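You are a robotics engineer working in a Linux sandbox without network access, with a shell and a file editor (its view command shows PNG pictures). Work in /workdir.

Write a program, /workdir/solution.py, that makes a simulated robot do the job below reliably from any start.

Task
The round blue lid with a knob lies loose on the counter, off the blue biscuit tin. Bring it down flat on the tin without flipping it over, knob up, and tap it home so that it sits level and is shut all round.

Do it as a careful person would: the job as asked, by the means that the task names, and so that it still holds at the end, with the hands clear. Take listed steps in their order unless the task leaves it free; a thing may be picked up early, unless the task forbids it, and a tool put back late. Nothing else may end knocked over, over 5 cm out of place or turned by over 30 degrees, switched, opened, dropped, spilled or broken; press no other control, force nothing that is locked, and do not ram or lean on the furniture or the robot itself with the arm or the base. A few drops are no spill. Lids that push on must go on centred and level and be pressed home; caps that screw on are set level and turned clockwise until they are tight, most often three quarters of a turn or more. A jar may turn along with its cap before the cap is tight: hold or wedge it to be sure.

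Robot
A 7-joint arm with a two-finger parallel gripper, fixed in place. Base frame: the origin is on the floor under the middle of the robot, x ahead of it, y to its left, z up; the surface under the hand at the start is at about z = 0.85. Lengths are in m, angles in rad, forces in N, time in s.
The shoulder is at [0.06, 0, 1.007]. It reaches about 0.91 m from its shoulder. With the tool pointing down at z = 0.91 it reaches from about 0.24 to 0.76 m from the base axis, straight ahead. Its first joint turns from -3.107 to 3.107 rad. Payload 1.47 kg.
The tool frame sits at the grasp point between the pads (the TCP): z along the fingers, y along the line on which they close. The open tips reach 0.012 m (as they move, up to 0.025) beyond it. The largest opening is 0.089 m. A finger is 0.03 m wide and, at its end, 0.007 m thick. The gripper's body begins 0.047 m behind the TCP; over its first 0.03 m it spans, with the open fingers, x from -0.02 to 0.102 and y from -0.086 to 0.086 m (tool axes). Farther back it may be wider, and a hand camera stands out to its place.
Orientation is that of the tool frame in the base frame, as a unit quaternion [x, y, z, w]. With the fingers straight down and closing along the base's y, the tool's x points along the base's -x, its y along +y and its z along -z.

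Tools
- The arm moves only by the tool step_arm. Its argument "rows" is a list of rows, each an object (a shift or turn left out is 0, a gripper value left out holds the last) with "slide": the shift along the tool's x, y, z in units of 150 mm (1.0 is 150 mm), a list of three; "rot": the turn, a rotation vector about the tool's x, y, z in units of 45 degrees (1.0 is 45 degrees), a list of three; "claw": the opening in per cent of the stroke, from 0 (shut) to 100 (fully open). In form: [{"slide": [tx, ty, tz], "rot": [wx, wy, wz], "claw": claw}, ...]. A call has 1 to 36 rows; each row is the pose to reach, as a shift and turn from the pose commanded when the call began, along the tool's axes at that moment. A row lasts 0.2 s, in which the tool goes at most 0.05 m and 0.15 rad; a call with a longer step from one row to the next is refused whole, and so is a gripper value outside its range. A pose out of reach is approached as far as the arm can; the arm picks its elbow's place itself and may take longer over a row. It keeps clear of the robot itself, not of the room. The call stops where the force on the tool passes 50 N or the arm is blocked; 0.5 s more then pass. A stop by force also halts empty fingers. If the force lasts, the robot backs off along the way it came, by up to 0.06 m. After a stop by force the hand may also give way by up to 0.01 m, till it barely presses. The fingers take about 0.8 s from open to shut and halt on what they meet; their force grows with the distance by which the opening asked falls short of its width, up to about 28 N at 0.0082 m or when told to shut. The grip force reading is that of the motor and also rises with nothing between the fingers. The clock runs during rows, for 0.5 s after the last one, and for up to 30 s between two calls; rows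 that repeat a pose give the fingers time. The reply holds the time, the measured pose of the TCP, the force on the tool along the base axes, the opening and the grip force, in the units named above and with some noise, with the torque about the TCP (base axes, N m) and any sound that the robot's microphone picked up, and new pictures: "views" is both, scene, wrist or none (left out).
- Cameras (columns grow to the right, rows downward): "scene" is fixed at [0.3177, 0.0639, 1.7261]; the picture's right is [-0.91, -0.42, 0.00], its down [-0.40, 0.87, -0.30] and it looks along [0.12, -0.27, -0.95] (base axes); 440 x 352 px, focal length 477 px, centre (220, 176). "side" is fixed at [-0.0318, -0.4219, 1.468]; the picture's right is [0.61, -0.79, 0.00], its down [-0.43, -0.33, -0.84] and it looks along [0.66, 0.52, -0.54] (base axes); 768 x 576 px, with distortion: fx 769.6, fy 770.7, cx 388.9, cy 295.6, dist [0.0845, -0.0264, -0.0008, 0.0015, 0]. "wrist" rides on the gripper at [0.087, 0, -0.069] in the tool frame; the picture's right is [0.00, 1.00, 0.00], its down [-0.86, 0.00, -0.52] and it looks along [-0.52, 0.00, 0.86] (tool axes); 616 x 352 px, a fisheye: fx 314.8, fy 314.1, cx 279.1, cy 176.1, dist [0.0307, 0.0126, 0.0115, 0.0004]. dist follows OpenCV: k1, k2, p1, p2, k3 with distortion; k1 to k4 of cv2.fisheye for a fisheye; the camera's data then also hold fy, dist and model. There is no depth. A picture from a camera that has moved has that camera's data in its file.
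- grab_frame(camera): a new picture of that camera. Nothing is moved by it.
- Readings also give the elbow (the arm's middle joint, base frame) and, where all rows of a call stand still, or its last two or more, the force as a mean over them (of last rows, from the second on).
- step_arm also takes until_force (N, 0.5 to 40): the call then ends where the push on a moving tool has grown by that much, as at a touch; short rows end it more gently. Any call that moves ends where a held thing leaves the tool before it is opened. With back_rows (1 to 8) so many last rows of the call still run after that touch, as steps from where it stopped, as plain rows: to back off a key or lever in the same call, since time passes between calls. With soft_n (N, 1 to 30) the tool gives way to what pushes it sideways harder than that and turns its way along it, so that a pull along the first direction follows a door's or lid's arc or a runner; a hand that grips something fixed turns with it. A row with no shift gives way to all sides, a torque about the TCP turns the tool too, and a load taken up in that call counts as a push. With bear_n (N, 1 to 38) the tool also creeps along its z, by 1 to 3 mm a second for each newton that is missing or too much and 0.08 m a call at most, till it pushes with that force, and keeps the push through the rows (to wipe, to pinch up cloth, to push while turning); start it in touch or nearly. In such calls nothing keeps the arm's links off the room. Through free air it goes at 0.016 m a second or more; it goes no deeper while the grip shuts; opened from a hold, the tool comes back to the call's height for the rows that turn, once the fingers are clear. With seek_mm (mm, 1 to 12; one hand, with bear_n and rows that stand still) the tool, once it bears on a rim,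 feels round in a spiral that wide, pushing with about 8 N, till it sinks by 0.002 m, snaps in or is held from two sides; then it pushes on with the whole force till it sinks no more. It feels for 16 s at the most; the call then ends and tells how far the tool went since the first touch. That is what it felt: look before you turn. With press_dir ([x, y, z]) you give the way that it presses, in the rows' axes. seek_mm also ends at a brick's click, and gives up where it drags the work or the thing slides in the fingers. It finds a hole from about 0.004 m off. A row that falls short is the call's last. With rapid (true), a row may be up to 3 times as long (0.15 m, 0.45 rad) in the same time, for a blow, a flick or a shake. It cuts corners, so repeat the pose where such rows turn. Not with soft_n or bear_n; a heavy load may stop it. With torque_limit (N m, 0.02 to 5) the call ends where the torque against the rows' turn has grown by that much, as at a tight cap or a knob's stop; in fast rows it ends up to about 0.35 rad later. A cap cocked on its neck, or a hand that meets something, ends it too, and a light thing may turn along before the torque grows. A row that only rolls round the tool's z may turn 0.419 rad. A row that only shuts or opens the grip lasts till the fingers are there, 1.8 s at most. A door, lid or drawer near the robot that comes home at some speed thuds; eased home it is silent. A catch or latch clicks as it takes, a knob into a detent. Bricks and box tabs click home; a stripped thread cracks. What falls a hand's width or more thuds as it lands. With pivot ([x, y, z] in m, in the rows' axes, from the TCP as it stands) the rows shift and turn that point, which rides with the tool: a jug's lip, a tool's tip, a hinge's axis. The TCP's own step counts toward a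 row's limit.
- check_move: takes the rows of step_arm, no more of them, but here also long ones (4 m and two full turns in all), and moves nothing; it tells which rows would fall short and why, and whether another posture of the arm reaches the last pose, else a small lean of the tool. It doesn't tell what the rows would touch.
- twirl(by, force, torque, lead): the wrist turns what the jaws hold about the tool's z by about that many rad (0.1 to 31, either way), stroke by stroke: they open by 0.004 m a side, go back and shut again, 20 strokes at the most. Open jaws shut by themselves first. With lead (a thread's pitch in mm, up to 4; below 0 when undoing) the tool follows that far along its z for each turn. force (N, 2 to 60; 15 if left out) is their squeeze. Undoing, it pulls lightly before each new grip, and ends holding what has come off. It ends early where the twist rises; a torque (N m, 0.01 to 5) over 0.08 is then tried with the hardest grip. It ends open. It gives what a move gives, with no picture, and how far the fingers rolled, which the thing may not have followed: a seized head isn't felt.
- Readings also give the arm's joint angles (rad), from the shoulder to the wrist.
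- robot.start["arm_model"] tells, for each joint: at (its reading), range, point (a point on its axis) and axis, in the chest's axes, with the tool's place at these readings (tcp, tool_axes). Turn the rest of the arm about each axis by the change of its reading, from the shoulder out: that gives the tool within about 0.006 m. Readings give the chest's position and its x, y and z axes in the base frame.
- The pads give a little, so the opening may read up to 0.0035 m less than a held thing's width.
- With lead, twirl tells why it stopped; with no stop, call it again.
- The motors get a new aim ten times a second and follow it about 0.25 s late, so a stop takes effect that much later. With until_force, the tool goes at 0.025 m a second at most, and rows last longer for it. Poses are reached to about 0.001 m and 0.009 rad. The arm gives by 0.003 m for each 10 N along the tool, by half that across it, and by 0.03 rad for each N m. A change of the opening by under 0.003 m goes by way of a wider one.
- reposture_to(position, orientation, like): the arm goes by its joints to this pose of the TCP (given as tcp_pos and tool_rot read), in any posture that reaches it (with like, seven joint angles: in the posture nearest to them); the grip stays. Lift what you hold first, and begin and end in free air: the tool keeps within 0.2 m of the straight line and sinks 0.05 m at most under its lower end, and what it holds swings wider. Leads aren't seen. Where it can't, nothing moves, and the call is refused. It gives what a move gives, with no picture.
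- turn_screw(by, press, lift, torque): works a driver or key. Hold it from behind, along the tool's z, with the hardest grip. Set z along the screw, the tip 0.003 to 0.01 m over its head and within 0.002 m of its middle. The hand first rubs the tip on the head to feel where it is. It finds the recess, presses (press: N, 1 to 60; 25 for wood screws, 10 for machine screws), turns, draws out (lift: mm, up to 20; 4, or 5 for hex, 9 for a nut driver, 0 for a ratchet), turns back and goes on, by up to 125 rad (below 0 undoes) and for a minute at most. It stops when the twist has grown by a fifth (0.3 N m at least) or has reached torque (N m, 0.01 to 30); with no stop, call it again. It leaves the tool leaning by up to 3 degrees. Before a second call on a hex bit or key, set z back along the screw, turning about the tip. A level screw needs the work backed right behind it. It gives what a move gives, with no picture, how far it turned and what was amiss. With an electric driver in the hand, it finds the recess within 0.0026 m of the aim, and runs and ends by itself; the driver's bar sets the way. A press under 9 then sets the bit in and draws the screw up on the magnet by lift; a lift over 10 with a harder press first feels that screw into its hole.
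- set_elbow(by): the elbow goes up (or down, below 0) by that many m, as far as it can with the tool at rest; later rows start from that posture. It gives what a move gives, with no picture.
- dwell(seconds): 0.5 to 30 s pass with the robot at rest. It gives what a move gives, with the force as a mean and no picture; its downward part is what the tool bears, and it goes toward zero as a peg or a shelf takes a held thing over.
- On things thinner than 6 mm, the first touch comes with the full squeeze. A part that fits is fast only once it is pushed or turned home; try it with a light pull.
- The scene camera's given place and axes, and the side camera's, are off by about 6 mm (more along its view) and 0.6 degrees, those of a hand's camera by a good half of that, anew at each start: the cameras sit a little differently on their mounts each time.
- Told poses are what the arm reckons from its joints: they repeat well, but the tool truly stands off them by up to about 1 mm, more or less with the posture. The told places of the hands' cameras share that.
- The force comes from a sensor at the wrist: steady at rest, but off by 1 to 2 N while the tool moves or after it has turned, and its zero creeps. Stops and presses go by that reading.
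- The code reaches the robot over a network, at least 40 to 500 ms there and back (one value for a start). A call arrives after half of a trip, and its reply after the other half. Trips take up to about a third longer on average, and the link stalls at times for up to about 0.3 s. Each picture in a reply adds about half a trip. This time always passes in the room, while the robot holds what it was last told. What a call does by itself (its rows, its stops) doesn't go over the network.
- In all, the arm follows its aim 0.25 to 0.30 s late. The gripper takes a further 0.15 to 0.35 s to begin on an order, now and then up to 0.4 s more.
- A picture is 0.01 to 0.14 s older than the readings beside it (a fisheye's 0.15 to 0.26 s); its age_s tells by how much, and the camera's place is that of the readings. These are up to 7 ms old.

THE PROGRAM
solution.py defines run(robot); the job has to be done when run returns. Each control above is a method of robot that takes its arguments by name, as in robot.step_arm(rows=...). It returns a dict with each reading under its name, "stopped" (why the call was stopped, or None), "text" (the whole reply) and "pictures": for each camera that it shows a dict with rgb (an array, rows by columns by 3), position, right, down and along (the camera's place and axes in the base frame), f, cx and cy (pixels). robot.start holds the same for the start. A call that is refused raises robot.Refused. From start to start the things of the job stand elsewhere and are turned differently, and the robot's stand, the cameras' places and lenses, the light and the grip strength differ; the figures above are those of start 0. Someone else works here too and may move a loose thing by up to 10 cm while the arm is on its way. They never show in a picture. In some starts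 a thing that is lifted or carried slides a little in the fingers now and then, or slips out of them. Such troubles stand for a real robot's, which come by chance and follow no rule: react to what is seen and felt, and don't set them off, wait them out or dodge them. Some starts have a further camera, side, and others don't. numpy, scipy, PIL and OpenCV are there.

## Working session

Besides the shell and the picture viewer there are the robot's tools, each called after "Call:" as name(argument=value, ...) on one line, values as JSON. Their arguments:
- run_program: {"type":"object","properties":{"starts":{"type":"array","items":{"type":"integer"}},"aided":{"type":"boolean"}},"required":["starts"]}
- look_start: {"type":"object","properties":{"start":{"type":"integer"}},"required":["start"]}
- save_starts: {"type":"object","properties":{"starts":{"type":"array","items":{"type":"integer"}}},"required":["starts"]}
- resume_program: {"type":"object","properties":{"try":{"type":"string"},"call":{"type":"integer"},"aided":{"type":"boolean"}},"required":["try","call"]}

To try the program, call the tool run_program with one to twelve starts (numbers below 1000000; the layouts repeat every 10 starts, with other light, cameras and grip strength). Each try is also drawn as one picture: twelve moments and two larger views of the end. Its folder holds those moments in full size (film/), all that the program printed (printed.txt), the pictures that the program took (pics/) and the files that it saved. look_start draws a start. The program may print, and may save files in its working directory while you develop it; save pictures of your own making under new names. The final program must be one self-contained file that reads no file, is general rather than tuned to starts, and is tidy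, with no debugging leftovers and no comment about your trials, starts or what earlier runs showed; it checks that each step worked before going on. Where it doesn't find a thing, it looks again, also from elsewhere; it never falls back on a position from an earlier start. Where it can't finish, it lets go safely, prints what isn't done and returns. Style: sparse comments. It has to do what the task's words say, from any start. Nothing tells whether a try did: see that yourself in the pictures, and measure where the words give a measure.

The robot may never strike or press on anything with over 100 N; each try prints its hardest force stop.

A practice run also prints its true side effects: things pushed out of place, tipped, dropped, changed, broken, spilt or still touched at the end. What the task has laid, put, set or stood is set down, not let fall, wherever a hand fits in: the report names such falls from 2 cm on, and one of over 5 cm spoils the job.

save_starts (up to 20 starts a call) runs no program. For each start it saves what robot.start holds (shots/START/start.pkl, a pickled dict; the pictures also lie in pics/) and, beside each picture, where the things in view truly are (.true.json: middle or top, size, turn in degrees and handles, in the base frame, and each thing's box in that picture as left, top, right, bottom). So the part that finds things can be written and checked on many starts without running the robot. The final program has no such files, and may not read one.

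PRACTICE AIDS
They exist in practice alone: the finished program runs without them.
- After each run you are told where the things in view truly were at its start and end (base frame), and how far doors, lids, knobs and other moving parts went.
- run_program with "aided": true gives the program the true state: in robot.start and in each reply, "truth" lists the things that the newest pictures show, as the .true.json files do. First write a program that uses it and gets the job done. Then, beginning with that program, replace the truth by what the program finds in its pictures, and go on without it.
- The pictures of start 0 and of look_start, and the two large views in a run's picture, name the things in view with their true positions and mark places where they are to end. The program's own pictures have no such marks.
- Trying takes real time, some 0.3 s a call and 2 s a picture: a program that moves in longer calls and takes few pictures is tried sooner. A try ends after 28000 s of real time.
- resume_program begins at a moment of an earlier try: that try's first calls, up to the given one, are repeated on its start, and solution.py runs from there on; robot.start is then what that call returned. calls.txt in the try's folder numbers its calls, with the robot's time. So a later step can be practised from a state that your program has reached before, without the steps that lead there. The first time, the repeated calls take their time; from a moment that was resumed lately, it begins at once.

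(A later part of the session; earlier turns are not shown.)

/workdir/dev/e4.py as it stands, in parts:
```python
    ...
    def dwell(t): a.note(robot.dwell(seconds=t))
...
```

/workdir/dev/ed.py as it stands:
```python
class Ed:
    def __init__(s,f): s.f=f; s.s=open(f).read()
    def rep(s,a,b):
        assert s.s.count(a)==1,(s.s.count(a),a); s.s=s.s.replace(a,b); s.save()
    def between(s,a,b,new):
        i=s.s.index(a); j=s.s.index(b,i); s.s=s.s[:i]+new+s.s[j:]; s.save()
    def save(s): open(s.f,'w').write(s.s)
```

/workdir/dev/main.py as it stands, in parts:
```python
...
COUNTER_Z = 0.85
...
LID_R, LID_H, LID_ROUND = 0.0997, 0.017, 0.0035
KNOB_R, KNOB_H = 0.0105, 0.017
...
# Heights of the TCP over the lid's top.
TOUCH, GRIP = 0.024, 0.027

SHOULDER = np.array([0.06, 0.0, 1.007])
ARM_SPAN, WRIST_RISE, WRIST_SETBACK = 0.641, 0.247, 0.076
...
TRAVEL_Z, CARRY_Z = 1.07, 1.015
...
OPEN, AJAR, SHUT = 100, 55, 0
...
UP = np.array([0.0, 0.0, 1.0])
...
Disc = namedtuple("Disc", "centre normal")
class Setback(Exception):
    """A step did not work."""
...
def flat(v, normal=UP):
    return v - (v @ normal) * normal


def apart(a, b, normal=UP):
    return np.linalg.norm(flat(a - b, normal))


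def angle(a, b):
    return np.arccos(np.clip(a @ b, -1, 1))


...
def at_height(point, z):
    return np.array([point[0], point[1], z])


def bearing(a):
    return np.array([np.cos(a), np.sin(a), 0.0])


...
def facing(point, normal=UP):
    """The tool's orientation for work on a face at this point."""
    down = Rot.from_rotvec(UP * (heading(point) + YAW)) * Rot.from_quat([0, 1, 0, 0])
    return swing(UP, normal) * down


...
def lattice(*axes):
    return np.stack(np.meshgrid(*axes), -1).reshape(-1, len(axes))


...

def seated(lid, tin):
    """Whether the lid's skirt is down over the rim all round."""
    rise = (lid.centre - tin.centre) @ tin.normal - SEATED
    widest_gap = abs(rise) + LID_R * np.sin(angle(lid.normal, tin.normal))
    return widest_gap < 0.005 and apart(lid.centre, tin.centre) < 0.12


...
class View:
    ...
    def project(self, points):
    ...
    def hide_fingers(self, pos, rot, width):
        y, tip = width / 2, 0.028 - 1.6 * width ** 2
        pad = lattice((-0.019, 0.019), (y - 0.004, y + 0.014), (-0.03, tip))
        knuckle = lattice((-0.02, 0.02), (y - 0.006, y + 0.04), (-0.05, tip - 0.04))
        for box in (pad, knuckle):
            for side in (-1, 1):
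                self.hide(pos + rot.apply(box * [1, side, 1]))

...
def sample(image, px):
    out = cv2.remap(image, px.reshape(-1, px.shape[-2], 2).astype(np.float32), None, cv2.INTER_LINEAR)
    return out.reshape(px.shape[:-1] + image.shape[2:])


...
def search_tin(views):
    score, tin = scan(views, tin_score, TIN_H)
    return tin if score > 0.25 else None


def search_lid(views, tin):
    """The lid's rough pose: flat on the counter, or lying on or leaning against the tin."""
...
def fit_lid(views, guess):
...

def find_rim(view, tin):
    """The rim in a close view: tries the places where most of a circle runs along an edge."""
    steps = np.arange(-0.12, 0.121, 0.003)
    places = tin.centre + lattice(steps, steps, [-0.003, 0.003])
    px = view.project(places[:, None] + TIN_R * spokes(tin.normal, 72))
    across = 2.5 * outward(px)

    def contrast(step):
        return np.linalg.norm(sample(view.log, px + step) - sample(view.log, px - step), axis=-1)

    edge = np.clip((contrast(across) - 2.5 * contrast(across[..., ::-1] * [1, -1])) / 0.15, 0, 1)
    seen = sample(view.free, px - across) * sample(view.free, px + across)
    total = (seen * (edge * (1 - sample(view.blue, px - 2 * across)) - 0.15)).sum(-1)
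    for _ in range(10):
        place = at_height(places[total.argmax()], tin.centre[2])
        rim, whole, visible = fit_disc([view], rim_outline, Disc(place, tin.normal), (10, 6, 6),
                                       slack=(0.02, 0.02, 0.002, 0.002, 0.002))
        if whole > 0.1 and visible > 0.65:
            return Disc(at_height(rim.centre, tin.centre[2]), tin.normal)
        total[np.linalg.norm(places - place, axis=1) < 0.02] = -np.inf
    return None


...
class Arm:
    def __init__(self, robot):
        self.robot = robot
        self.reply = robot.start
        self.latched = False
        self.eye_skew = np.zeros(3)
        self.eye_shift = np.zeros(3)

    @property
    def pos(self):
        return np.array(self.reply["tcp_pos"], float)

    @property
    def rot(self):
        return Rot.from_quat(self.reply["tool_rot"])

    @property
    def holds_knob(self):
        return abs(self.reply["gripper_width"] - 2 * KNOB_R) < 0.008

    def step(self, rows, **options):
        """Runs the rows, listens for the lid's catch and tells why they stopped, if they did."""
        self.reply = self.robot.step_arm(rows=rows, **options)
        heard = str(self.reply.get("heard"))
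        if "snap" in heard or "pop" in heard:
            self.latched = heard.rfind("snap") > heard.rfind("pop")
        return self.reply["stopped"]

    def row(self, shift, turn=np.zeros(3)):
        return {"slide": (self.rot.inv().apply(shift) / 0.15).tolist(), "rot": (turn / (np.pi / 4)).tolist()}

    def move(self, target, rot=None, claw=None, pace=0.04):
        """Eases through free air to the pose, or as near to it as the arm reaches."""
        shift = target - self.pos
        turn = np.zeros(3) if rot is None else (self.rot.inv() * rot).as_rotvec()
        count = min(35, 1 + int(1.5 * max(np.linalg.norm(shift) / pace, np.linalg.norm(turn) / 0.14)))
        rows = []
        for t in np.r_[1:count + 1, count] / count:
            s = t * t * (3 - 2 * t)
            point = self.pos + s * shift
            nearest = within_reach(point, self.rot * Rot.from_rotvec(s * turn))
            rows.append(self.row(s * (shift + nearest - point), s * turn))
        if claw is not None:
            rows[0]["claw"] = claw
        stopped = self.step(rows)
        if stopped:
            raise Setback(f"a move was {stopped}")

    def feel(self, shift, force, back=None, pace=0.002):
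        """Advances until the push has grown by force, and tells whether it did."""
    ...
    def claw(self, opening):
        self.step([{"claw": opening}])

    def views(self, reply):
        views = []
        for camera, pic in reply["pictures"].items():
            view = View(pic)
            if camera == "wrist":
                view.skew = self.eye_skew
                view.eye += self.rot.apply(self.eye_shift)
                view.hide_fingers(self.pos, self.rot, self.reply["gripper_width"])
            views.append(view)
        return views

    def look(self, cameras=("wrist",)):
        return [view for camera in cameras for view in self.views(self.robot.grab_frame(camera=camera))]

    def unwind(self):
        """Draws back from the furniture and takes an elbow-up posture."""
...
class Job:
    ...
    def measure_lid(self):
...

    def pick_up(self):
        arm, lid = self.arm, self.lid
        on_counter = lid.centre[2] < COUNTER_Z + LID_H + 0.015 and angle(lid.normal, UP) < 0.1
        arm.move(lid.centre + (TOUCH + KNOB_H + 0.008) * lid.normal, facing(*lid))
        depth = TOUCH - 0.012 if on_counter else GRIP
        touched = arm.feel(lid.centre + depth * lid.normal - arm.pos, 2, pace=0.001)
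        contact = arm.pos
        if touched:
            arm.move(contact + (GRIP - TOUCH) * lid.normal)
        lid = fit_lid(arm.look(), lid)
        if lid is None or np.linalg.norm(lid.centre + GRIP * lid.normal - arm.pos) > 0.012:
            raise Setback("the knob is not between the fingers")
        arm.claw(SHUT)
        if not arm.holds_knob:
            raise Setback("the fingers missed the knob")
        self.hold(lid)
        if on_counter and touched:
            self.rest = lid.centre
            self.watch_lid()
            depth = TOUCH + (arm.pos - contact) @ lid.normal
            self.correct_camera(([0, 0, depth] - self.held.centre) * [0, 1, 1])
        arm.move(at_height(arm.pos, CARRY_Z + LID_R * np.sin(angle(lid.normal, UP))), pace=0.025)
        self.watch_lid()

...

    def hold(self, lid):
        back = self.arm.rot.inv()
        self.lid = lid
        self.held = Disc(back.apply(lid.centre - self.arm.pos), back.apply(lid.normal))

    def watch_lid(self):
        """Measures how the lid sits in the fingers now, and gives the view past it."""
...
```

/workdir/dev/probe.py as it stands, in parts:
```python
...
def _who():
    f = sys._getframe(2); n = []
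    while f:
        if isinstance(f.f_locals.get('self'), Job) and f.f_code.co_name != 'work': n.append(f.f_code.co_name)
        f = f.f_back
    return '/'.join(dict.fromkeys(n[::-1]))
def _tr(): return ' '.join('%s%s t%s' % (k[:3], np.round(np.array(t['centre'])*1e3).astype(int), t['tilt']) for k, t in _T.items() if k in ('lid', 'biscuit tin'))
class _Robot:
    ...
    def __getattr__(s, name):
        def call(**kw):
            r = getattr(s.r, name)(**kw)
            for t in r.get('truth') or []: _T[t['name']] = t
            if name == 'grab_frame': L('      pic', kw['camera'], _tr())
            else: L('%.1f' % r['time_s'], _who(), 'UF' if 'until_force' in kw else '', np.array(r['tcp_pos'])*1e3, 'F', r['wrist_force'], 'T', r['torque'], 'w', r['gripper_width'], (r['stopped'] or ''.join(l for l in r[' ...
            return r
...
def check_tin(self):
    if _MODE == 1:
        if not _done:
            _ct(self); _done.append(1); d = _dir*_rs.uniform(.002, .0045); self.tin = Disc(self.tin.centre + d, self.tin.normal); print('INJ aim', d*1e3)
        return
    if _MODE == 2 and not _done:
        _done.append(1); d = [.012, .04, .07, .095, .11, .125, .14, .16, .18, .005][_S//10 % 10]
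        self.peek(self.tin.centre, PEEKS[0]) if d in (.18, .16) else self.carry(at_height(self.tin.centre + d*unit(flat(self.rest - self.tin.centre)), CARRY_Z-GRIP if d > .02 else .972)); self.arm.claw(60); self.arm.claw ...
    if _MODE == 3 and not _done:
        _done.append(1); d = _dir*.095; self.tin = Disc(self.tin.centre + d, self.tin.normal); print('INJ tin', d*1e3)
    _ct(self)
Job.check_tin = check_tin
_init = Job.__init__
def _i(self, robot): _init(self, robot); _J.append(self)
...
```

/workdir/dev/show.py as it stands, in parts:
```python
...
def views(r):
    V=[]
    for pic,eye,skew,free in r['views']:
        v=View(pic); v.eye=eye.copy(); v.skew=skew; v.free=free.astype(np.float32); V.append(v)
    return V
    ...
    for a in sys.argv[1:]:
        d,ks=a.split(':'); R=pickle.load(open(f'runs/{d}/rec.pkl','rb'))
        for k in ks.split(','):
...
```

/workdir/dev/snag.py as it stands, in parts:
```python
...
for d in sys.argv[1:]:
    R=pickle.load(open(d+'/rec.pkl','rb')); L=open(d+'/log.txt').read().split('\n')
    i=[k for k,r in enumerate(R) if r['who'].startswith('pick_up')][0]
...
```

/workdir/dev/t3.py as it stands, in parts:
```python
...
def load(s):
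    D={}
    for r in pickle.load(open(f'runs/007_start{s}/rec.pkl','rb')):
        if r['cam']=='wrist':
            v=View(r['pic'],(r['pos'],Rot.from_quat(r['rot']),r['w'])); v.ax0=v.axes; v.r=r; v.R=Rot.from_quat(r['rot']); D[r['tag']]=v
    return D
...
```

```bash
cd /workdir; cat > dev/t6.py <<'E'
import sys,glob; sys.path.insert(0,'dev')
from show import *
def midline(view,pos,rot,mode):
    shifts=np.arange(-.008,.008,.0001)
    half=lattice([0.0],np.arange(.015,.045,.0003),np.arange(-.002,.02,.001))
    img=view.blue if mode==0 else view.log[...,2] if mode==1 else view.rgb[...,2]-view.rgb[...,0]
    l,r=(sample(img,view.project(pos+(half*[1,s,1]+shifts[:,None,None]*[0,1,0])@rot.as_matrix().T)) for s in (-1,1))
    c=abs(l-r).mean(1); return shifts[c.argmin()],c.min()/c.mean()
E=[]
for d in sorted(glob.glob('runs/01[2345]*')):
    R=pickle.load(open(d+'/rec.pkl','rb'))
    i=[k for k,r in enumerate(R) if r['who']=='pick_up'][0]
    def pose(v):
        p=v.pic; A=np.array([p['right'],p['down'],p['along']]).T
        s,c=.5175,.8557; B=np.array([[0,1,0],[-c,0,-s],[-s,0,c]]).T
        return A,B
    L=[l for l in open(d+'/log.txt') if l[0].isdigit() or 'fit#' in l]
    def tcp(i):
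        k=[k for k,l in enumerate(L) if 'fit#%d '%i in l][0]; l=L[k-1]; return np.array(l[l.index('[')+1:l.index(']')].split(),float)/1e3
    p0,p1=tcp(i),tcp(i+1); l0,l1=Disc(*R[i]['out'][0]),Disc(*R[i+1]['out'][0]); rot=facing(*Disc(*R[i-1]['out'][0]))
    v=views(R[i])[0]; true=rot.inv().apply(l1.centre-p1)[1]
    e=[midline(v,p0,rot,m) for m in range(3)]+[midline(views(R[i-1])[1],tcp(i-1),rot,0)]
    E.append([(x[0]-true)*1e3 for x in e])
    print(d[5:].ljust(13),'camera y %.2f'%(true*1e3),'pre-close aim err %.2f'%(rot.inv().apply(l0.centre-p0)[1]*1e3),np.round(E[-1],2),np.round([x[1] for x in e],2))
print(np.mean(E,0),np.std(E,0))
E
python dev/t6.py
```

```text
012_start24   camera y -1.29 pre-close aim err -0.03 [-1.11 -0.61 -0.81 -0.91] [0.24 0.41 0.25 0.2 ]
012_start25   camera y 0.65 pre-close aim err 0.29 [-0.55 -0.15 -0.15 -0.65] [0.34 0.48 0.33 0.08]
012_start26   camera y 4.51 pre-close aim err -0.23 [ 0.09  0.39  0.39 -1.11] [0.18 0.25 0.22 0.23]
012_start28   camera y 0.50 pre-close aim err 0.08 [-0.2  0.3  0.1 -1. ] [0.2  0.48 0.32 0.21]
012_start29   camera y 1.04 pre-close aim err -0.62 [ 0.06  0.56  0.46 -0.74] [0.22 0.39 0.28 0.11]
012_start36   camera y -1.35 pre-close aim err -0.63 [-0.25  0.45  0.35 -0.35] [0.3  0.43 0.26 0.15]
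012_start44   camera y -1.22 pre-close aim err -0.15 [-0.58 -0.08 -0.18 -0.48] [0.37 0.39 0.22 0.11]
012_start9    camera y 2.45 pre-close aim err 0.00 [ 0.05  0.45  0.35 -0.55] [0.26 0.38 0.32 0.11]
013_start102  camera y -1.21 pre-close aim err -0.10 [ 0.11  0.41  0.31 -0.19] [0.21 0.41 0.39 0.16]
013_start104  camera y -0.69 pre-close aim err -0.09 [-0.51  0.29  0.09 -0.91] [0.39 0.31 0.2  0.23]
013_start105  camera y -0.09 pre-close aim err 0.56 [-0.31  0.49  0.39 -0.61] [0.33 0.42 0.31 0.1 ]
013_start114  camera y -0.25 pre-close aim err -0.17 [-0.65 -0.35 -0.45 -0.85] [0.13 0.3  0.19 0.17]
013_start116  camera y 0.23 pre-close aim err -0.03 [-0.33  0.07 -0.03 -0.53] [0.15 0.43 0.3  0.12]
013_start124  camera y 2.69 pre-close aim err 0.39 [-0.49 -0.09 -0.09 -1.59] [0.2  0.32 0.24 0.29]
014_start200  camera y 0.91 pre-close aim err -0.02 [-0.21 -0.11 -0.11 -0.51] [0.19 0.29 0.2  0.08]
014_start211  camera y -3.67 pre-close aim err -0.18 [-0.13  0.27  0.27 -0.43] [0.17 0.4  0.33 0.19]
014_start233  camera y 0.57 pre-close aim err -0.10 [-0.47 -0.17 -0.27 -0.37] [0.23 0.33 0.19 0.05]
014_start257  camera y 0.14 pre-close aim err 0.00 [ 0.06  0.46  0.26 -0.84] [0.22 0.29 0.21 0.15]
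014_start301  camera y 0.56 pre-close aim err -0.36 [-0.46 -0.26 -0.26 -0.16] [0.12 0.34 0.3  0.06]
014_start303  camera y -2.28 pre-close aim err -0.18 [-0.72 -0.72 -0.72 -0.42] [0.22 0.36 0.27 0.14]
015_start202  camera y -0.14 pre-close aim err -1.29 [-0.36  0.34  0.04 -0.26] [0.33 0.35 0.36 0.09]
015_start226  camera y 0.91 pre-close aim err -0.25 [-0.01  0.29  0.39 -0.71] [0.22 0.44 0.38 0.11]
015_start248  camera y -1.36 pre-close aim err -0.36 [-0.44  0.06 -0.14 -0.84] [0.22 0.47 0.36 0.14]
015_start271  camera y 0.03 pre-close aim err 0.34 [-0.13  0.27  0.27 -0.23] [0.2  0.28 0.25 0.1 ]
015_start280  camera y -0.29 pre-close aim err 0.41 [0.09 0.39 0.39 0.19] [0.13 0.35 0.28 0.06]
015_start295  camera y -3.10 pre-close aim err -0.33 [-0.3  0.1  0.1  0.1] [0.24 0.49 0.36 0.23]
[-0.29691208  0.11847253  0.0377033  -0.57383516] [0.29536154 0.33858266 0.33859317 0.37871437]
```

```bash
cd /workdir; python - <<'E'
import sys; sys.path.insert(0,'dev')
from ed import Ed
e=Ed('dev/main.py')
e.rep('''def find_rim(view, tin):''','''def finger_midline(view, pos, rot):
    """Where along the tool's y the picture shows the middle between the fingers, seen against the lid."""
    shifts = np.arange(-0.008, 0.008, 0.0001)
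    patch = lattice([0.0], np.arange(0.015, 0.045, 0.0003), np.arange(-0.002, 0.02, 0.001))
    patches = [patch * [1, side, 1] + shifts[:, None, None] * [0, 1, 0] for side in (-1, 1)]
    left, right = sample(view.rgb[..., 2] - view.rgb[..., 0], view.project(pos + patches @ rot.as_matrix().T))
    return shifts[abs(left - right).mean(1).argmin()]


def find_rim(view, tin):''')
E
cat > dev/exp_snag.py <<'E'

def run(robot):
    job = Job(_Robot(robot)); arm = job.arm
    views = arm.views(robot.start); job.tin = search_tin(views); job.lid = search_lid(views, job.tin); arm.unwind(); job.measure_lid()
    top = lambda: int(round(_T['counter mat']['top_z']*1e3)) - 850
    lid = job.lid; rot = facing(lid.centre); c = at_height(lid.centre, .8674)
    arm.move(c + .035*UP, rot, AJAR)
    arm.feel(-.02*UP, 2, pace=.001)
    arm.move(arm.pos + .003*UP)
    V = arm.look(); lid = fit_lid(V, lid); yerr = -finger_midline(V[0], arm.pos, arm.rot)
    arm.move(at_height(lid.centre, arm.pos[2]) + rot.apply([0, yerr - .0015, 0]))
    t0 = lid.centre
    arm.claw(SHUT); p = arm.pos
    lid = fit_lid(arm.look(), lid); out = [((lid.centre-t0)*1e3).round(1)]
    try:
        arm.move(p + .015*UP, pace=.025); out.append(top())
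        for k in range(6):
            if top() > 5: arm.reply = arm.robot.dwell(seconds=1); out.append(top())
        for name in np.roll(['twist', 'shake', 'slide'], _S//10):
            if top() > 5:
                Z = np.zeros(3)
                rows = {'twist': [arm.row(Z, a*UP) for a in (.06, .06, -.06, -.06, .06, .06, -.06, -.06, 0)],
                        'shake': [arm.row(a*UP) for a in (.012, .012, -.005, -.005, .012, .012, -.005, -.005, 0)],
                        'slide': [arm.row(a*bearing(0)) for a in (.006, .006, -.004, -.004, .006, .006, -.004, -.004, 0)]}[name]
                arm.step(rows); out.append((str(name), top()))
        for h in (.025, .035, .045, .055, .065):
            if top() > 5: arm.move(p + h*UP, pace=.025); out.append((h, top()))
    except Setback: out.append('slip')
    print(*out)
E
cat dev/main.py dev/probe.py dev/exp_snag.py > solution.py
```

```text
(no output)
```

Call:
run_program(starts=[5,15,25,295,303,24,202,257], aided=true)

```text
start 5: the program ran to its end; ended at 35 s after 21 calls; force stops 0; side effects: biscuit tin/cap is still touched; picture: runs/018_start5/film.png
truly, at the start (base frame, m): biscuit tin middle [0.64, 0.012, 0.893], turned 54.0 degrees; lid middle [0.64, -0.29, 0.867], turned -90.0 degrees
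truly, at the end (base frame, m): biscuit tin middle [0.64, 0.012, 0.893], turned 54.0 degrees; lid middle [0.639, -0.291, 0.882], turned -90.0 degrees; glass rice bowl middle [0.95, -0.249, 0.88], turned -89.0 degrees; counter mat middle [0.925, -0.144, 0.851], its own corners [[0.725, 0.157, 0.851], [0.726, -0.438, 0.851], [1.128, -0.442, 0.851], [1.127, 0.154, 0.851]], 100% lying open
[-1.4 -1.   0. ] 17 16 16 16 16 16 16 ('twist', 2)

start 15: the program ran to its end; ended at 37 s after 22 calls; force stops 0; side effects: biscuit tin/cap is still touched; picture: runs/018_start15/film.png
truly, at the start (base frame, m): biscuit tin middle [0.64, 0.012, 0.893], turned 54.0 degrees; microwave low power button middle [0.745, 0.259, 1.043], slid to -0.0 (shut 0.0, open 0.001); microwave medium power button middle [0.745, 0.231, 1.043], slid to -0.0 (shut 0.0, open 0.001); microwave high power button middle [0.745, 0.203, 1.043], slid to -0.0 (shut 0.0, open 0.001); microwave 1 min button middle [0.745, 0.252, 0.994], slid to -0.0 (shut 0.0, open 0.001); microwave 10 s button middle [0.745, 0.21, 0.994], slid to -0.0 (shut 0.0, open 0.001); microwave stop button middle [0.745, 0.252, 0.961], slid to -0.0 (shut 0.0, open 0.001); microwave start button middle [0.745, 0.21, 0.961], slid to -0.0 (shut 0.0, open 0.001)
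truly, at the end (base frame, m): biscuit tin middle [0.64, 0.012, 0.893], turned 54.0 degrees; lid middle [0.639, -0.292, 0.882], turned -90.0 degrees; glass rice bowl middle [0.948, -0.249, 0.88], turned -90.0 degrees; counter mat middle [0.923, -0.145, 0.851], its own corners [[0.725, 0.156, 0.851], [0.723, -0.437, 0.851], [1.124, -0.443, 0.851], [1.126, 0.152, 0.851]], 100% lying open
truly, parts that move: microwave low power button slides from 0 (shut) to 1 (open) mm: -0 at the start, -0 to -0 on the way, -0 at the end; microwave medium power button slides from 0 (shut) to 1 (open) mm: -0 at the start, -0 to -0 on the way, -0 at the end; microwave high power button slides from 0 (shut) to 1 (open) mm: -0 at the start, -0 to -0 on the way, -0 at the end; microwave 1 min button slides from 0 (shut) to 1 (open) mm: -0 at the start, -0 to -0 on the way, -0 at the end; microwave 10 s button slides from 0 (shut) to 1 (open) mm: -0 at the start, -0 to -0 on the way, -0 at the end; microwave stop button slides from 0 (shut) to 1 (open) mm: -0 at the start, -0 to -0 on the way, -0 at the end; microwave start button slides from 0 (shut) to 1 (open) mm: -0 at the start, -0 to -0 on the way, -0 at the end
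[-1.5 -0.7  0.1] 16 16 16 16 16 16 16 ('slide', 17) ('twist', 2)

start 25: the program ran to its end; ended at 44 s after 21 calls; force stops 0; side effects: biscuit tin/cap is still touched; picture: runs/018_start25/film.png
truly, at the start (base frame, m): biscuit tin middle [0.64, 0.012, 0.893], turned 54.0 degrees
truly, at the end (base frame, m): biscuit tin middle [0.64, 0.012, 0.893], turned 54.0 degrees; lid middle [0.639, -0.292, 0.882], turned -90.0 degrees; glass rice bowl middle [0.95, -0.249, 0.88], turned -90.0 degrees; counter mat middle [0.925, -0.144, 0.851], its own corners [[0.725, 0.156, 0.851], [0.724, -0.436, 0.851], [1.126, -0.443, 0.851], [1.127, 0.153, 0.851]], 100% lying open
[-1.3 -1.7  0. ] 16 17 17 17 17 17 17 ('shake', 2)

start 295: the program ran to its end; ended at 26 s after 14 calls; force stops 0; side effects: none; picture: runs/018_start295/film.png
truly, at the start (base frame, m): biscuit tin middle [0.64, 0.012, 0.893], turned 54.0 degrees; lid middle [0.64, -0.29, 0.867], turned -90.0 degrees
truly, at the end (base frame, m): biscuit tin middle [0.64, 0.012, 0.893], turned 54.0 degrees; lid middle [0.639, -0.291, 0.868], turned -91.0 degrees; glass rice bowl middle [0.951, -0.249, 0.88], turned -89.0 degrees; counter mat middle [0.925, -0.145, 0.851], its own corners [[0.725, 0.156, 0.851], [0.726, -0.438, 0.851], [1.128, -0.442, 0.851], [1.127, 0.154, 0.851]], 100% lying open
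[-1.6 -1.1  0.1] 2

start 303: the program ran to its end; ended at 38 s after 21 calls; force stops 0; side effects: biscuit tin/cap is still touched; picture: runs/018_start303/film.png
truly, at the start (base frame, m): biscuit tin middle [0.561, 0.24, 0.892], turned 98.0 degrees; lid middle [0.59, -0.24, 0.867], turned -90.0 degrees
truly, at the end (base frame, m): biscuit tin middle [0.561, 0.24, 0.892], turned 98.0 degrees; lid middle [0.59, -0.241, 0.881], turned -90.0 degrees; glass rice bowl middle [0.9, -0.2, 0.88], turned -89.0 degrees; counter mat middle [0.875, -0.095, 0.851], its own corners [[0.674, 0.205, 0.851], [0.677, -0.389, 0.851], [1.079, -0.392, 0.851], [1.076, 0.204, 0.851]], 100% lying open
[-0.9 -0.4  0.1] 16 16 16 16 16 16 16 ('twist', 2)

start 24: the program ran to its end; ended at 48 s after 23 calls; force stops 0; side effects: biscuit tin/cap is still touched; picture: runs/018_start24/film.png
truly, at the start (base frame, m): biscuit tin middle [0.643, 0.006, 0.893], turned 7.0 degrees; lid middle [0.64, -0.24, 0.867], turned -90.0 degrees
truly, at the end (base frame, m): biscuit tin middle [0.643, 0.006, 0.893], turned 7.0 degrees; lid middle [0.638, -0.241, 0.878], turned -90.0 degrees; glass rice bowl middle [0.948, -0.198, 0.879], turned -90.0 degrees; counter mat middle [0.923, -0.095, 0.851], its own corners [[0.725, 0.206, 0.851], [0.722, -0.387, 0.851], [1.124, -0.393, 0.851], [1.126, 0.201, 0.851]], 100% lying open
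[-0.9 -0.6 -0.2] 16 16 16 16 16 16 16 ('shake', 16) ('slide', 16) ('twist', 2)

start 202: the program ran to its end; ended at 39 s after 21 calls; force stops 0; side effects: biscuit tin/cap is still touched; picture: runs/018_start202/film.png
truly, at the start (base frame, m): biscuit tin middle [0.574, -0.003, 0.892], turned 121.0 degrees; lid middle [0.59, -0.29, 0.867], turned -90.0 degrees
truly, at the end (base frame, m): biscuit tin middle [0.574, -0.003, 0.892], turned 121.0 degrees; lid middle [0.588, -0.291, 0.881], turned -90.0 degrees; glass rice bowl middle [0.899, -0.25, 0.879], turned -89.0 degrees; counter mat middle [0.872, -0.147, 0.851], its own corners [[0.668, 0.15, 0.851], [0.676, -0.439, 0.851], [1.078, -0.441, 0.851], [1.07, 0.153, 0.851]], 100% lying open
[-1.6 -0.8  0.3] 18 18 18 18 18 18 18 ('shake', 2)

start 257: the program ran to its end; ended at 39 s after 22 calls; force stops 0; side effects: biscuit tin/cap is still touched; picture: runs/018_start257/film.png
truly, at the start (base frame, m): biscuit tin middle [0.522, 0.013, 0.892], turned 95.0 degrees; lid middle [0.54, -0.29, 0.867], turned -90.0 degrees
truly, at the end (base frame, m): biscuit tin middle [0.522, 0.013, 0.892], turned 95.0 degrees; lid middle [0.539, -0.291, 0.882], turned -90.0 degrees; glass rice bowl middle [0.847, -0.25, 0.88], turned -89.0 degrees; counter mat middle [0.821, -0.146, 0.851], its own corners [[0.618, 0.151, 0.851], [0.623, -0.438, 0.851], [1.025, -0.442, 0.851], [1.019, 0.153, 0.851]], 100% lying open
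truly, parts that move: microwave high power button slides from 0 (shut) to 1 (open) mm: -0 at the start, -0 to -0 on the way, -0 at the end; microwave 10 s button slides from 0 (shut) to 1 (open) mm: -0 at the start, -0 to -0 on the way, -0 at the end; microwave medium power button slides from 0 (shut) to 1 (open) mm: -0 at the start, -0 to -0 on the way, -0 at the end; microwave start button slides from 0 (shut) to 1 (open) mm: -0 at the start, -0 to -0 on the way, -0 at the end
[-1.3 -0.6  0.1] 17 17 17 17 17 17 17 ('slide', 18) ('twist', 2)
```

```bash
cd /workdir; cat > dev/t7.py <<'E'
import sys,glob; sys.path.insert(0,'dev')
from show import *
np.set_printoptions(suppress=True,precision=1,linewidth=200)
E={}
for d in sorted(glob.glob('runs/01[0345]*')+glob.glob('runs/009*')):
    R=pickle.load(open(d+'/rec.pkl','rb'))
    r=[r for r in R if r['who']=='measure_lid' and len(r['views'])==2][0]; p=r['views'][1][0]
    e=r['out'][0][0]-at_height(r['truth']['lid']['centre'],.8674); y=np.array(p['right']); x=np.cross(y,-UP)
    E[d[9:]]=np.array([e@x,e@y,-e[2]])*1e3
print(*[f'{k}{v}' for k,v in E.items()]); A=np.array(list(E.values())); print(A.mean(0),A.std(0),np.corrcoef(A.T))
E
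python dev/t7.py
```

```text
start10[ 2.1  4.4 -1.5] start16[ 3.6  0.7 -1.9] start14[-1.   3.7  4.9] start15[ 0.9 -0.3  3.1] start18[ 0.6 -0.1  1.2] start2[1.  2.3 7.1] start7[-3.2  0.3  1.4] start9[ 0.2  2.7 -2.5] start102[-3.5 -1.6  5.2] start104[ 1.8 -0.8  6.3] start105[-0.6 -1.9 -1. ] start114[-7.2 -0.2  6.3] start116[-5.6 -0.1  3.6] start124[-5.   2.1  6. ] start200[ 2.6 -0.3  1.6] start211[-3.5 -4.   3.1] start233[ 4.3 -0.  -1.9] start257[ 2.8 -0.1  2.1] start301[-5.1  0.8  8. ] start303[ 3.5 -2.7 -3.6] start202[ -1.6   0.6 -11.1] start226[-5.3  0.9  0.4] start248[-2.4 -1.1  4.4] start271[-2.4 -0.2  5.2] start280[-1.1  0.2  5.2] start295[-9.6 -3.1  9. ]
[-1.3  0.1  2.3] [3.6 1.9 4.3] [[ 1.   0.2 -0.5]
 [ 0.2  1.  -0.1]
 [-0.5 -0.1  1. ]]
```

```bash
cd /workdir; python - <<'E'
import sys; sys.path.insert(0,'dev')
from ed import Ed
e=Ed('dev/main.py')
e.between('def finger_midline','def find_rim','''def find_fingertips(view, tips, rot, width):
    """How far off the picture shows the fingertips against the lid, along the tool's x and y."""
    def blueness(points):
        return sample(view.rgb[..., 2] - view.rgb[..., 0], view.project(tips + points @ rot.as_matrix().T))

    shifts = np.arange(-0.02, 0.02, 0.0001)[:, None, None]
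    finger = lattice([0.0], width / 2 + np.arange(-0.009, 0.02, 0.0003), np.arange(-0.026, -0.004, 0.001))
    left, right = (blueness(finger * [1, side, 1] + shifts * [0, 0.5, 0]) for side in (-1, 1))
    y = shifts[abs(left - right).mean(1).argmin()].item() / 2
    ends = lattice([FINGER_W / 2], y + np.outer([-1, 1], width / 2 + np.array([0.002, 0.003, 0.004])), [0.0])
    rise = ndimage.gaussian_filter1d(blueness(ends + shifts * [1, 0, 0]).mean(1), 10, order=1)
    return np.array([shifts[rise.argmax()].item(), y, 0.0])


''')
e.rep("TOUCH, GRIP = 0.024, 0.027\n","TOUCH, GRIP = 0.024, 0.027\nFINGER_W = 0.03\n")
E
cat > dev/t6.py <<'E'
import sys,glob; sys.path.insert(0,'dev')
from show import *
np.set_printoptions(suppress=True,precision=1,linewidth=200)
E=[]
for d in sorted(glob.glob('runs/01[345]*')):
    R=pickle.load(open(d+'/rec.pkl','rb'))
    i=[k for k,r in enumerate(R) if r['who']=='pick_up'][0]
    L=[l for l in open(d+'/log.txt') if l[0].isdigit() or 'fit#' in l]
    def tcp(i,b=1):
        k=[k for k,l in enumerate(L) if 'fit#%d '%i in l][0]; l=L[k-b]; return np.array(l[l.index('[')+1:l.index(']')].split(),float)/1e3
    p0,p1=tcp(i),tcp(i+1); l0,l1=Disc(*R[i]['out'][0]),Disc(*R[i+1]['out'][0]); rot=facing(*Disc(*R[i-1]['out'][0]))
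    v=views(R[i])[0]; ez=TOUCH-(tcp(i,2)-l0.centre)[2]
    true=np.array([rot.inv().apply(l0.centre-R[i]['truth']['lid']['centre'])[0],rot.inv().apply(l1.centre-p1)[1],0])
    o=find_fingertips(v,p0+rot.apply([0,0,TOUCH-ez]),rot,.0488)
    E.append((o-true)[:2]*1e3); print(d[9:],true[:2]*1e3,E[-1],end='; ')
print('\n',np.mean(E,0).round(2).tolist(),np.std(E,0).round(2).tolist())
E
python dev/t6.py
```

```text
start102 [-2.7 -1.2] [-2.1  0.4]; start104 [ 2.  -0.7] [-2.1  0.1]; start105 [-0.6 -0.1] [-1.8  0.4]; start114 [-6.7 -0.3] [-2.6 -0.4]; start116 [-5.4  0.2] [-1.8  0. ]; start124 [-4.7  2.7] [-2.3 -0. ]; start200 [2.5 0.9] [-2.5 -0.1]; start211 [-3.1 -3.7] [-2.1  0.3]; start233 [4.5 0.6] [-2.4 -0.3]; start257 [3.1 0.1] [-1.6  0.3]; start301 [-4.5  0.6] [-1.8 -0.3]; start303 [ 3.5 -2.3] [-3.  -0.7]; start202 [-0.5 -0.1] [-2.9 -0.2]; start226 [-5.5  0.9] [-1.5  0.3]; start248 [-2.7 -1.4] [-2.6 -0. ]; start271 [-1.8  0. ] [-1.7  0.2]; start280 [-1.1 -0.3] [-2.   0.3]; start295 [-9.3 -3.1] [-2.7 -0.1]; 
 [-2.2, 0.02] [0.43, 0.31]
```

```bash
cd /workdir; python - <<'E'
import sys; sys.path.insert(0,'dev')
from ed import Ed
e=Ed('dev/main.py')
e.rep("TOUCH, GRIP = 0.024, 0.027\nFINGER_W = 0.03\n\n","TOUCH, GRIP = 0.024, 0.027\n\nTIP_WIDTH = 0.026\n")
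e.rep("[FINGER_W / 2]","[TIP_WIDTH / 2]")
e.between('    def pick_up(self):','    def hold(self, lid):','''    def straddle_knob(self):
        """Centres the fingers on the knob, so that they do not drag the lid as they shut."""
        arm, lid = self.arm, self.lid
        on_counter = lid.centre[2] < COUNTER_Z + LID_H + 0.025 and angle(lid.normal, UP) < 0.1
        arm.move(lid.centre + (TOUCH + KNOB_H + 0.004) * lid.normal, facing(*lid))
        depth = TOUCH - 0.02 if on_counter else GRIP
        touched = arm.feel(lid.centre + depth * lid.normal - arm.pos, 2, pace=0.001)
        contact = arm.pos
        if touched:
            arm.move(contact + (GRIP - TOUCH) * lid.normal)
        views = arm.look()
        self.lid = lid = fit_lid(views, lid)
        if lid is None or apart(lid.centre, arm.pos, lid.normal) > 0.007:
            raise Setback("the knob is not between the fingers")
        if on_counter and touched:
            self.rest = lid.centre
            sunk = np.array([0, 0, (contact - lid.centre) @ lid.normal - TOUCH])
            tips = arm.pos + arm.rot.apply(sunk + [0, 0, TOUCH])
            self.correct_camera(sunk + find_fingertips(views[0], tips, arm.rot, arm.width))
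        for _ in range(4):
            miss = flat(self.lid.centre - arm.pos, lid.normal)
            if np.all(abs(arm.rot.inv().apply(miss))[:2] < (0.002, 0.0003)):
                break
            arm.move(arm.pos + miss)

    def correct_camera(self, error):
        """Takes out an error in the hand camera's place, given in the tool's axes."""
        self.arm.eye_shift -= error
        self.lid, self.tin = (Disc(centre - facing(centre).apply(error), normal)
                              for centre, normal in (self.lid, self.tin))

    def pick_up(self):
        arm = self.arm
        self.straddle_knob()
        arm.claw(SHUT)
        if not arm.holds_knob:
            raise Setback("the fingers missed the knob")
        self.hold(self.lid)
        arm.ease_off()
        arm.move(at_height(arm.pos, CARRY_Z + LID_R * np.sin(angle(self.lid.normal, UP))), pace=0.025)
        self.watch_lid()

''')
e.rep('''    @property
    def holds_knob(self):
        return abs(self.reply["gripper_width"] - 2 * KNOB_R) < 0.008
''','''    @property
    def width(self):
        return self.reply["gripper_width"]

    @property
    def holds_knob(self):
        return abs(self.width - 2 * KNOB_R) < 0.008
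''')
e.rep('view.hide_fingers(self.pos, self.rot, self.reply["gripper_width"])','view.hide_fingers(self.pos, self.rot, self.width)')
e.rep('''        stopped = self.step(rows)
        if stopped:
            raise Setback(f"a move was {stopped}")
''','''        self.travel(rows)

    def ease_off(self):
        """Lifts a little while twisting to and fro, so that a mat does not cling to the lid's edge."""
        twists = [0, 0, 0] + 4 * [0.06, 0.06, -0.06, -0.06] + [0]
        self.travel([self.row(min(0.005 * k, 0.012 + 0.001 * k) * UP, twist * UP)
                     for k, twist in enumerate(twists, 1)])

    def travel(self, rows):
        stopped = self.step(rows)
        if stopped:
            raise Setback(f"a move was {stopped}")
''')
p=Ed('dev/probe.py')
p.rep("""            if name == 'grab_frame': L(""","""            if 'counter mat' in _T and _who() == 'pick_up': L('      mat', _T['counter mat']['centre'], _T['counter mat']['top_z'], _tr())
            if name == 'grab_frame': L(""")
E
cat > dev/exp_snag.py <<'E'

def run(robot):
    job = Job(_Robot(robot)); arm = job.arm
    views = arm.views(robot.start); job.tin = search_tin(views); job.lid = search_lid(views, job.tin); arm.unwind(); job.measure_lid()
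    top = lambda: int(round(_T['counter mat']['top_z']*1e3)) - 850
    job.straddle_knob(); t0 = job.lid.centre
    if _S in (5, 15, 25, 24, 257, 303): arm.move(arm.pos + arm.rot.apply([0, -.0015, 0]))
    arm.claw(SHUT)
    lid = fit_lid(arm.look(), job.lid); out = [((lid.centre-t0)*1e3).round(1), 'true off', (np.array(_T['lid']['centre'])-arm.pos)*1e3]
    try:
        arm.move(arm.pos + .008*UP); out.append(top()); arm.move(arm.pos - .007*UP)
        arm.ease_off(); out.append(top())
    except Setback: out.append('slip')
    print(*out)
E
cat dev/main.py dev/probe.py dev/exp_snag.py > solution.py
```

```text
(no output)
```

Call:
run_program(starts=[5,25,24,303,257,295,202,26,124,105], aided=true)

```text
start 5: the program ran to its end; ended at 31 s after 17 calls; force stops 0; side effects: biscuit tin/cap is still touched; picture: runs/019_start5/film.png
truly, at the start (base frame, m): biscuit tin middle [0.64, 0.012, 0.893], turned 54.0 degrees; lid middle [0.64, -0.29, 0.867], turned -90.0 degrees
truly, at the end (base frame, m): biscuit tin middle [0.64, 0.012, 0.893], turned 54.0 degrees; lid middle [0.639, -0.291, 0.9], turned -90.0 degrees; glass rice bowl middle [0.951, -0.249, 0.88], turned -89.0 degrees; counter mat middle [0.926, -0.144, 0.851], its own corners [[0.725, 0.157, 0.851], [0.727, -0.439, 0.851], [1.129, -0.442, 0.851], [1.127, 0.154, 0.851]], 100% lying open
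[-1.1 -1.  -0.2] true off [  1.9  -0.8 -27. ] 12 2

start 25: the program ran to its end; ended at 37 s after 17 calls; force stops 0; side effects: none; picture: runs/019_start25/film.png
truly, at the start (base frame, m): biscuit tin middle [0.64, 0.012, 0.893], turned 54.0 degrees
truly, at the end (base frame, m): biscuit tin middle [0.64, 0.012, 0.893], turned 54.0 degrees; lid middle [0.637, -0.292, 0.868], turned -89.0 degrees; glass rice bowl middle [0.951, -0.249, 0.88], turned -89.0 degrees; counter mat middle [0.926, -0.145, 0.851], its own corners [[0.725, 0.156, 0.851], [0.727, -0.439, 0.851], [1.129, -0.442, 0.851], [1.127, 0.154, 0.851]], 100% lying open
[-1.1 -0.5 -0.1] true off [ -0.5   0.4 -27.9] 2 slip

start 24: the program ran to its end; ended at 37 s after 17 calls; force stops 0; side effects: biscuit tin/cap is still touched; picture: runs/019_start24/film.png
truly, at the start (base frame, m): biscuit tin middle [0.643, 0.006, 0.893], turned 7.0 degrees; lid middle [0.64, -0.24, 0.867], turned -90.0 degrees
truly, at the end (base frame, m): biscuit tin middle [0.643, 0.006, 0.893], turned 7.0 degrees; lid middle [0.639, -0.241, 0.899], turned -90.0 degrees; glass rice bowl middle [0.951, -0.198, 0.879], turned -90.0 degrees; counter mat middle [0.926, -0.095, 0.851], its own corners [[0.725, 0.206, 0.851], [0.727, -0.389, 0.851], [1.129, -0.392, 0.851], [1.127, 0.204, 0.851]], 100% lying open
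[-0.9 -0.8  0.1] true off [  0.5  -0.6 -27.3] 2 2

start 303: the program ran to its end; ended at 36 s after 19 calls; force stops 0; side effects: biscuit tin/cap is still touched; picture: runs/019_start303/film.png
truly, at the start (base frame, m): biscuit tin middle [0.561, 0.24, 0.892], turned 98.0 degrees; lid middle [0.59, -0.24, 0.867], turned -90.0 degrees
truly, at the end (base frame, m): biscuit tin middle [0.561, 0.24, 0.892], turned 98.0 degrees; lid middle [0.589, -0.241, 0.9], turned -90.0 degrees; glass rice bowl middle [0.9, -0.2, 0.88], turned -89.0 degrees; counter mat middle [0.875, -0.095, 0.851], its own corners [[0.675, 0.206, 0.851], [0.677, -0.389, 0.851], [1.079, -0.392, 0.851], [1.077, 0.204, 0.851]], 100% lying open
[-1.3 -0.9  0.2] true off [  1.    0.  -27.1] 11 2

start 257: the program ran to its end; ended at 34 s after 20 calls; force stops 0; side effects: biscuit tin/cap is still touched; picture: runs/019_start257/film.png
truly, at the start (base frame, m): biscuit tin middle [0.522, 0.013, 0.892], turned 95.0 degrees; lid middle [0.54, -0.29, 0.867], turned -90.0 degrees
truly, at the end (base frame, m): biscuit tin middle [0.522, 0.013, 0.892], turned 95.0 degrees; lid middle [0.539, -0.29, 0.9], turned -90.0 degrees; glass rice bowl middle [0.85, -0.25, 0.88], turned -89.0 degrees; counter mat middle [0.825, -0.145, 0.851], its own corners [[0.625, 0.156, 0.851], [0.627, -0.439, 0.851], [1.029, -0.442, 0.851], [1.027, 0.154, 0.851]], 100% lying open
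truly, parts that move: microwave high power button slides from 0 (shut) to 1 (open) mm: -0 at the start, -0 to -0 on the way, -0 at the end; microwave 10 s button slides from 0 (shut) to 1 (open) mm: -0 at the start, -0 to -0 on the way, -0 at the end; microwave medium power button slides from 0 (shut) to 1 (open) mm: -0 at the start, -0 to -0 on the way, -0 at the end; microwave start button slides from 0 (shut) to 1 (open) mm: -0 at the start, -0 to -0 on the way, -0 at the end
[-1.5 -0.6  0.2] true off [  0.5   0.9 -28.2] 11 2

start 295: the program ran to its end; ended at 31 s after 16 calls; force stops 0; side effects: biscuit tin/cap is still touched; picture: runs/019_start295/film.png
truly, at the start (base frame, m): biscuit tin middle [0.64, 0.012, 0.893], turned 54.0 degrees; lid middle [0.64, -0.29, 0.867], turned -90.0 degrees
truly, at the end (base frame, m): biscuit tin middle [0.64, 0.012, 0.893], turned 54.0 degrees; lid middle [0.641, -0.29, 0.898], turned -90.0 degrees; glass rice bowl middle [0.951, -0.249, 0.88], turned -89.0 degrees; counter mat middle [0.926, -0.145, 0.851], its own corners [[0.725, 0.156, 0.851], [0.727, -0.439, 0.851], [1.129, -0.442, 0.851], [1.127, 0.154, 0.851]], 100% lying open
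[ 0.5 -0.6  0.4] true off [  0.1  -0.8 -26.9] 2 2

start 202: the program ran to its end; ended at 35 s after 16 calls; force stops 0; side effects: biscuit tin/cap is still touched; picture: runs/019_start202/film.png
truly, at the start (base frame, m): biscuit tin middle [0.574, -0.003, 0.892], turned 121.0 degrees; lid middle [0.59, -0.29, 0.867], turned -90.0 degrees
truly, at the end (base frame, m): biscuit tin middle [0.574, -0.003, 0.892], turned 121.0 degrees; lid middle [0.59, -0.29, 0.9], turned -90.0 degrees; glass rice bowl middle [0.9, -0.25, 0.88], turned -89.0 degrees; counter mat middle [0.876, -0.145, 0.851], its own corners [[0.675, 0.156, 0.851], [0.677, -0.439, 0.851], [1.079, -0.442, 0.851], [1.077, 0.154, 0.851]], 100% lying open
[0.  0.2 0.1] true off [  0.7  -1.3 -27.2] 2 2

start 26: the program ran to its end; ended at 31 s after 16 calls; force stops 0; side effects: biscuit tin/cap is still touched; picture: runs/019_start26/film.png
truly, at the start (base frame, m): biscuit tin middle [0.697, -0.044, 0.894], turned 115.0 degrees
truly, at the end (base frame, m): biscuit tin middle [0.697, -0.044, 0.894], turned 115.0 degrees; lid middle [0.64, -0.341, 0.9], turned -90.0 degrees; glass rice bowl middle [0.95, -0.299, 0.88], turned -91.0 degrees; counter mat middle [0.926, -0.195, 0.851], its own corners [[0.725, 0.106, 0.851], [0.727, -0.489, 0.851], [1.129, -0.492, 0.851], [1.127, 0.104, 0.851]], 100% lying open
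[-0.4  0.2 -0. ] true off [  0.7  -1.1 -27.2] 11 2

start 124: the program ran to its end; ended at 33 s after 16 calls; force stops 0; side effects: biscuit tin/cap is still touched; picture: runs/019_start124/film.png
truly, at the start (base frame, m): biscuit tin middle [0.643, 0.006, 0.893], turned 7.0 degrees; lid middle [0.64, -0.24, 0.867], turned -90.0 degrees; microwave high power button middle [0.745, 0.253, 1.043], slid to -0.0 (shut 0.0, open 0.001); microwave 10 s button middle [0.745, 0.26, 0.994], slid to -0.0 (shut 0.0, open 0.001)
truly, at the end (base frame, m): biscuit tin middle [0.643, 0.006, 0.893], turned 7.0 degrees; lid middle [0.64, -0.24, 0.9], turned -90.0 degrees; glass rice bowl middle [0.951, -0.198, 0.879], turned -90.0 degrees; counter mat middle [0.926, -0.095, 0.851], its own corners [[0.725, 0.206, 0.851], [0.727, -0.389, 0.851], [1.129, -0.392, 0.851], [1.127, 0.204, 0.851]], 100% lying open
truly, parts that move: microwave high power button slides from 0 (shut) to 1 (open) mm: -0 at the start, -0 to -0 on the way, -0 at the end; microwave 10 s button slides from 0 (shut) to 1 (open) mm: -0 at the start, -0 to -0 on the way, -0 at the end
[ 0.1  0.1 -0. ] true off [  0.1   0.5 -27.3] 2 2

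start 105: the program ran to its end; ended at 27 s after 16 calls; force stops 0; side effects: biscuit tin/cap is still touched; picture: runs/019_start105/film.png
truly, at the start (base frame, m): biscuit tin middle [0.64, 0.012, 0.893], turned 54.0 degrees
truly, at the end (base frame, m): biscuit tin middle [0.64, 0.012, 0.893], turned 54.0 degrees; lid middle [0.639, -0.29, 0.9], turned -90.0 degrees; glass rice bowl middle [0.951, -0.249, 0.88], turned -89.0 degrees; counter mat middle [0.926, -0.145, 0.851], its own corners [[0.725, 0.156, 0.851], [0.727, -0.439, 0.851], [1.129, -0.442, 0.851], [1.127, 0.154, 0.851]], 100% lying open
truly, parts that move: microwave high power button slides from 0 (shut) to 1 (open) mm: -0 at the start, -0 to -0 on the way, -0 at the end; microwave medium power button slides from 0 (shut) to 1 (open) mm: -0 at the start, -0 to -0 on the way, -0 at the end; microwave 10 s button slides from 0 (shut) to 1 (open) mm: -0 at the start, -0 to -0 on the way, -0 at the end; microwave low power button slides from 0 (shut) to 1 (open) mm: -0 at the start, -0 to -0 on the way, -0 at the end; microwave start button slides from 0 (shut) to 1 (open) mm: -0 at the start, -0 to -0 on the way, -0 at the end; microwave 1 min button slides from 0 (shut) to 1 (open) mm: -0 at the start, -0 to -0 on the way, -0 at the end; microwave stop button slides from 0 (shut) to 1 (open) mm: -0 at the start, -0 to -0 on the way, -0 at the end
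[-0.1 -0.   0.2] true off [  0.9   1.6 -26.6] 2 2
```

```bash
cd /workdir; python - <<'E'
import sys; sys.path.insert(0,'dev')
from ed import Ed
e=Ed('dev/main.py')
e.rep('''def seated(lid, tin):''','''def on_counter(lid):
    return lid.centre[2] < COUNTER_Z + LID_H + 0.025 and angle(lid.normal, UP) < 0.1


def seated(lid, tin):''')
e.rep("        on_counter = lid.centre[2] < COUNTER_Z + LID_H + 0.025 and angle(lid.normal, UP) < 0.1\n","")
e.rep("if on_counter else GRIP","if on_counter(lid) else GRIP")
e.rep("if on_counter and touched:","if touched and on_counter(lid):")
e.rep("        arm.ease_off()\n","        if on_counter(self.lid):\n            arm.twist_free()\n")
e.rep("def ease_off(self):","def twist_free(self):")
e.rep("so that a mat does not cling to the lid's edge.","so that the lid's edge does not pull the mat along.")
e.rep("[0, 0, 0] + 4 * [0.06","[0, 0, 0] + 3 * [0.06")
p=Ed('dev/probe.py')
p.rep("    if _MODE == 1:\n","    if _MODE == -1:\n")
p.rep("_init = Job.__init__","""def _wrap(name, k, d):
    f = getattr(Job, name)
    def g(self):
        if _MODE == 1 and _S//10 % 10 == k and not _done:
            _done.append(1); self.lid = Disc(self.lid.centre + d, self.lid.normal); print('INJ lid', name, d)
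        return f(self)
    g.__code__ = g.__code__.replace(co_name=name); setattr(Job, name, g)
_wrap('measure_lid', 5, [-.07, -.07, 0]); _wrap('straddle_knob', 6, [-.1, -.02, 0]); _wrap('straddle_knob', 7, [-.022, -.014, 0])
_init = Job.__init__""")
E
cat dev/main.py dev/probe.py > solution.py
```

```text
(no output)
```

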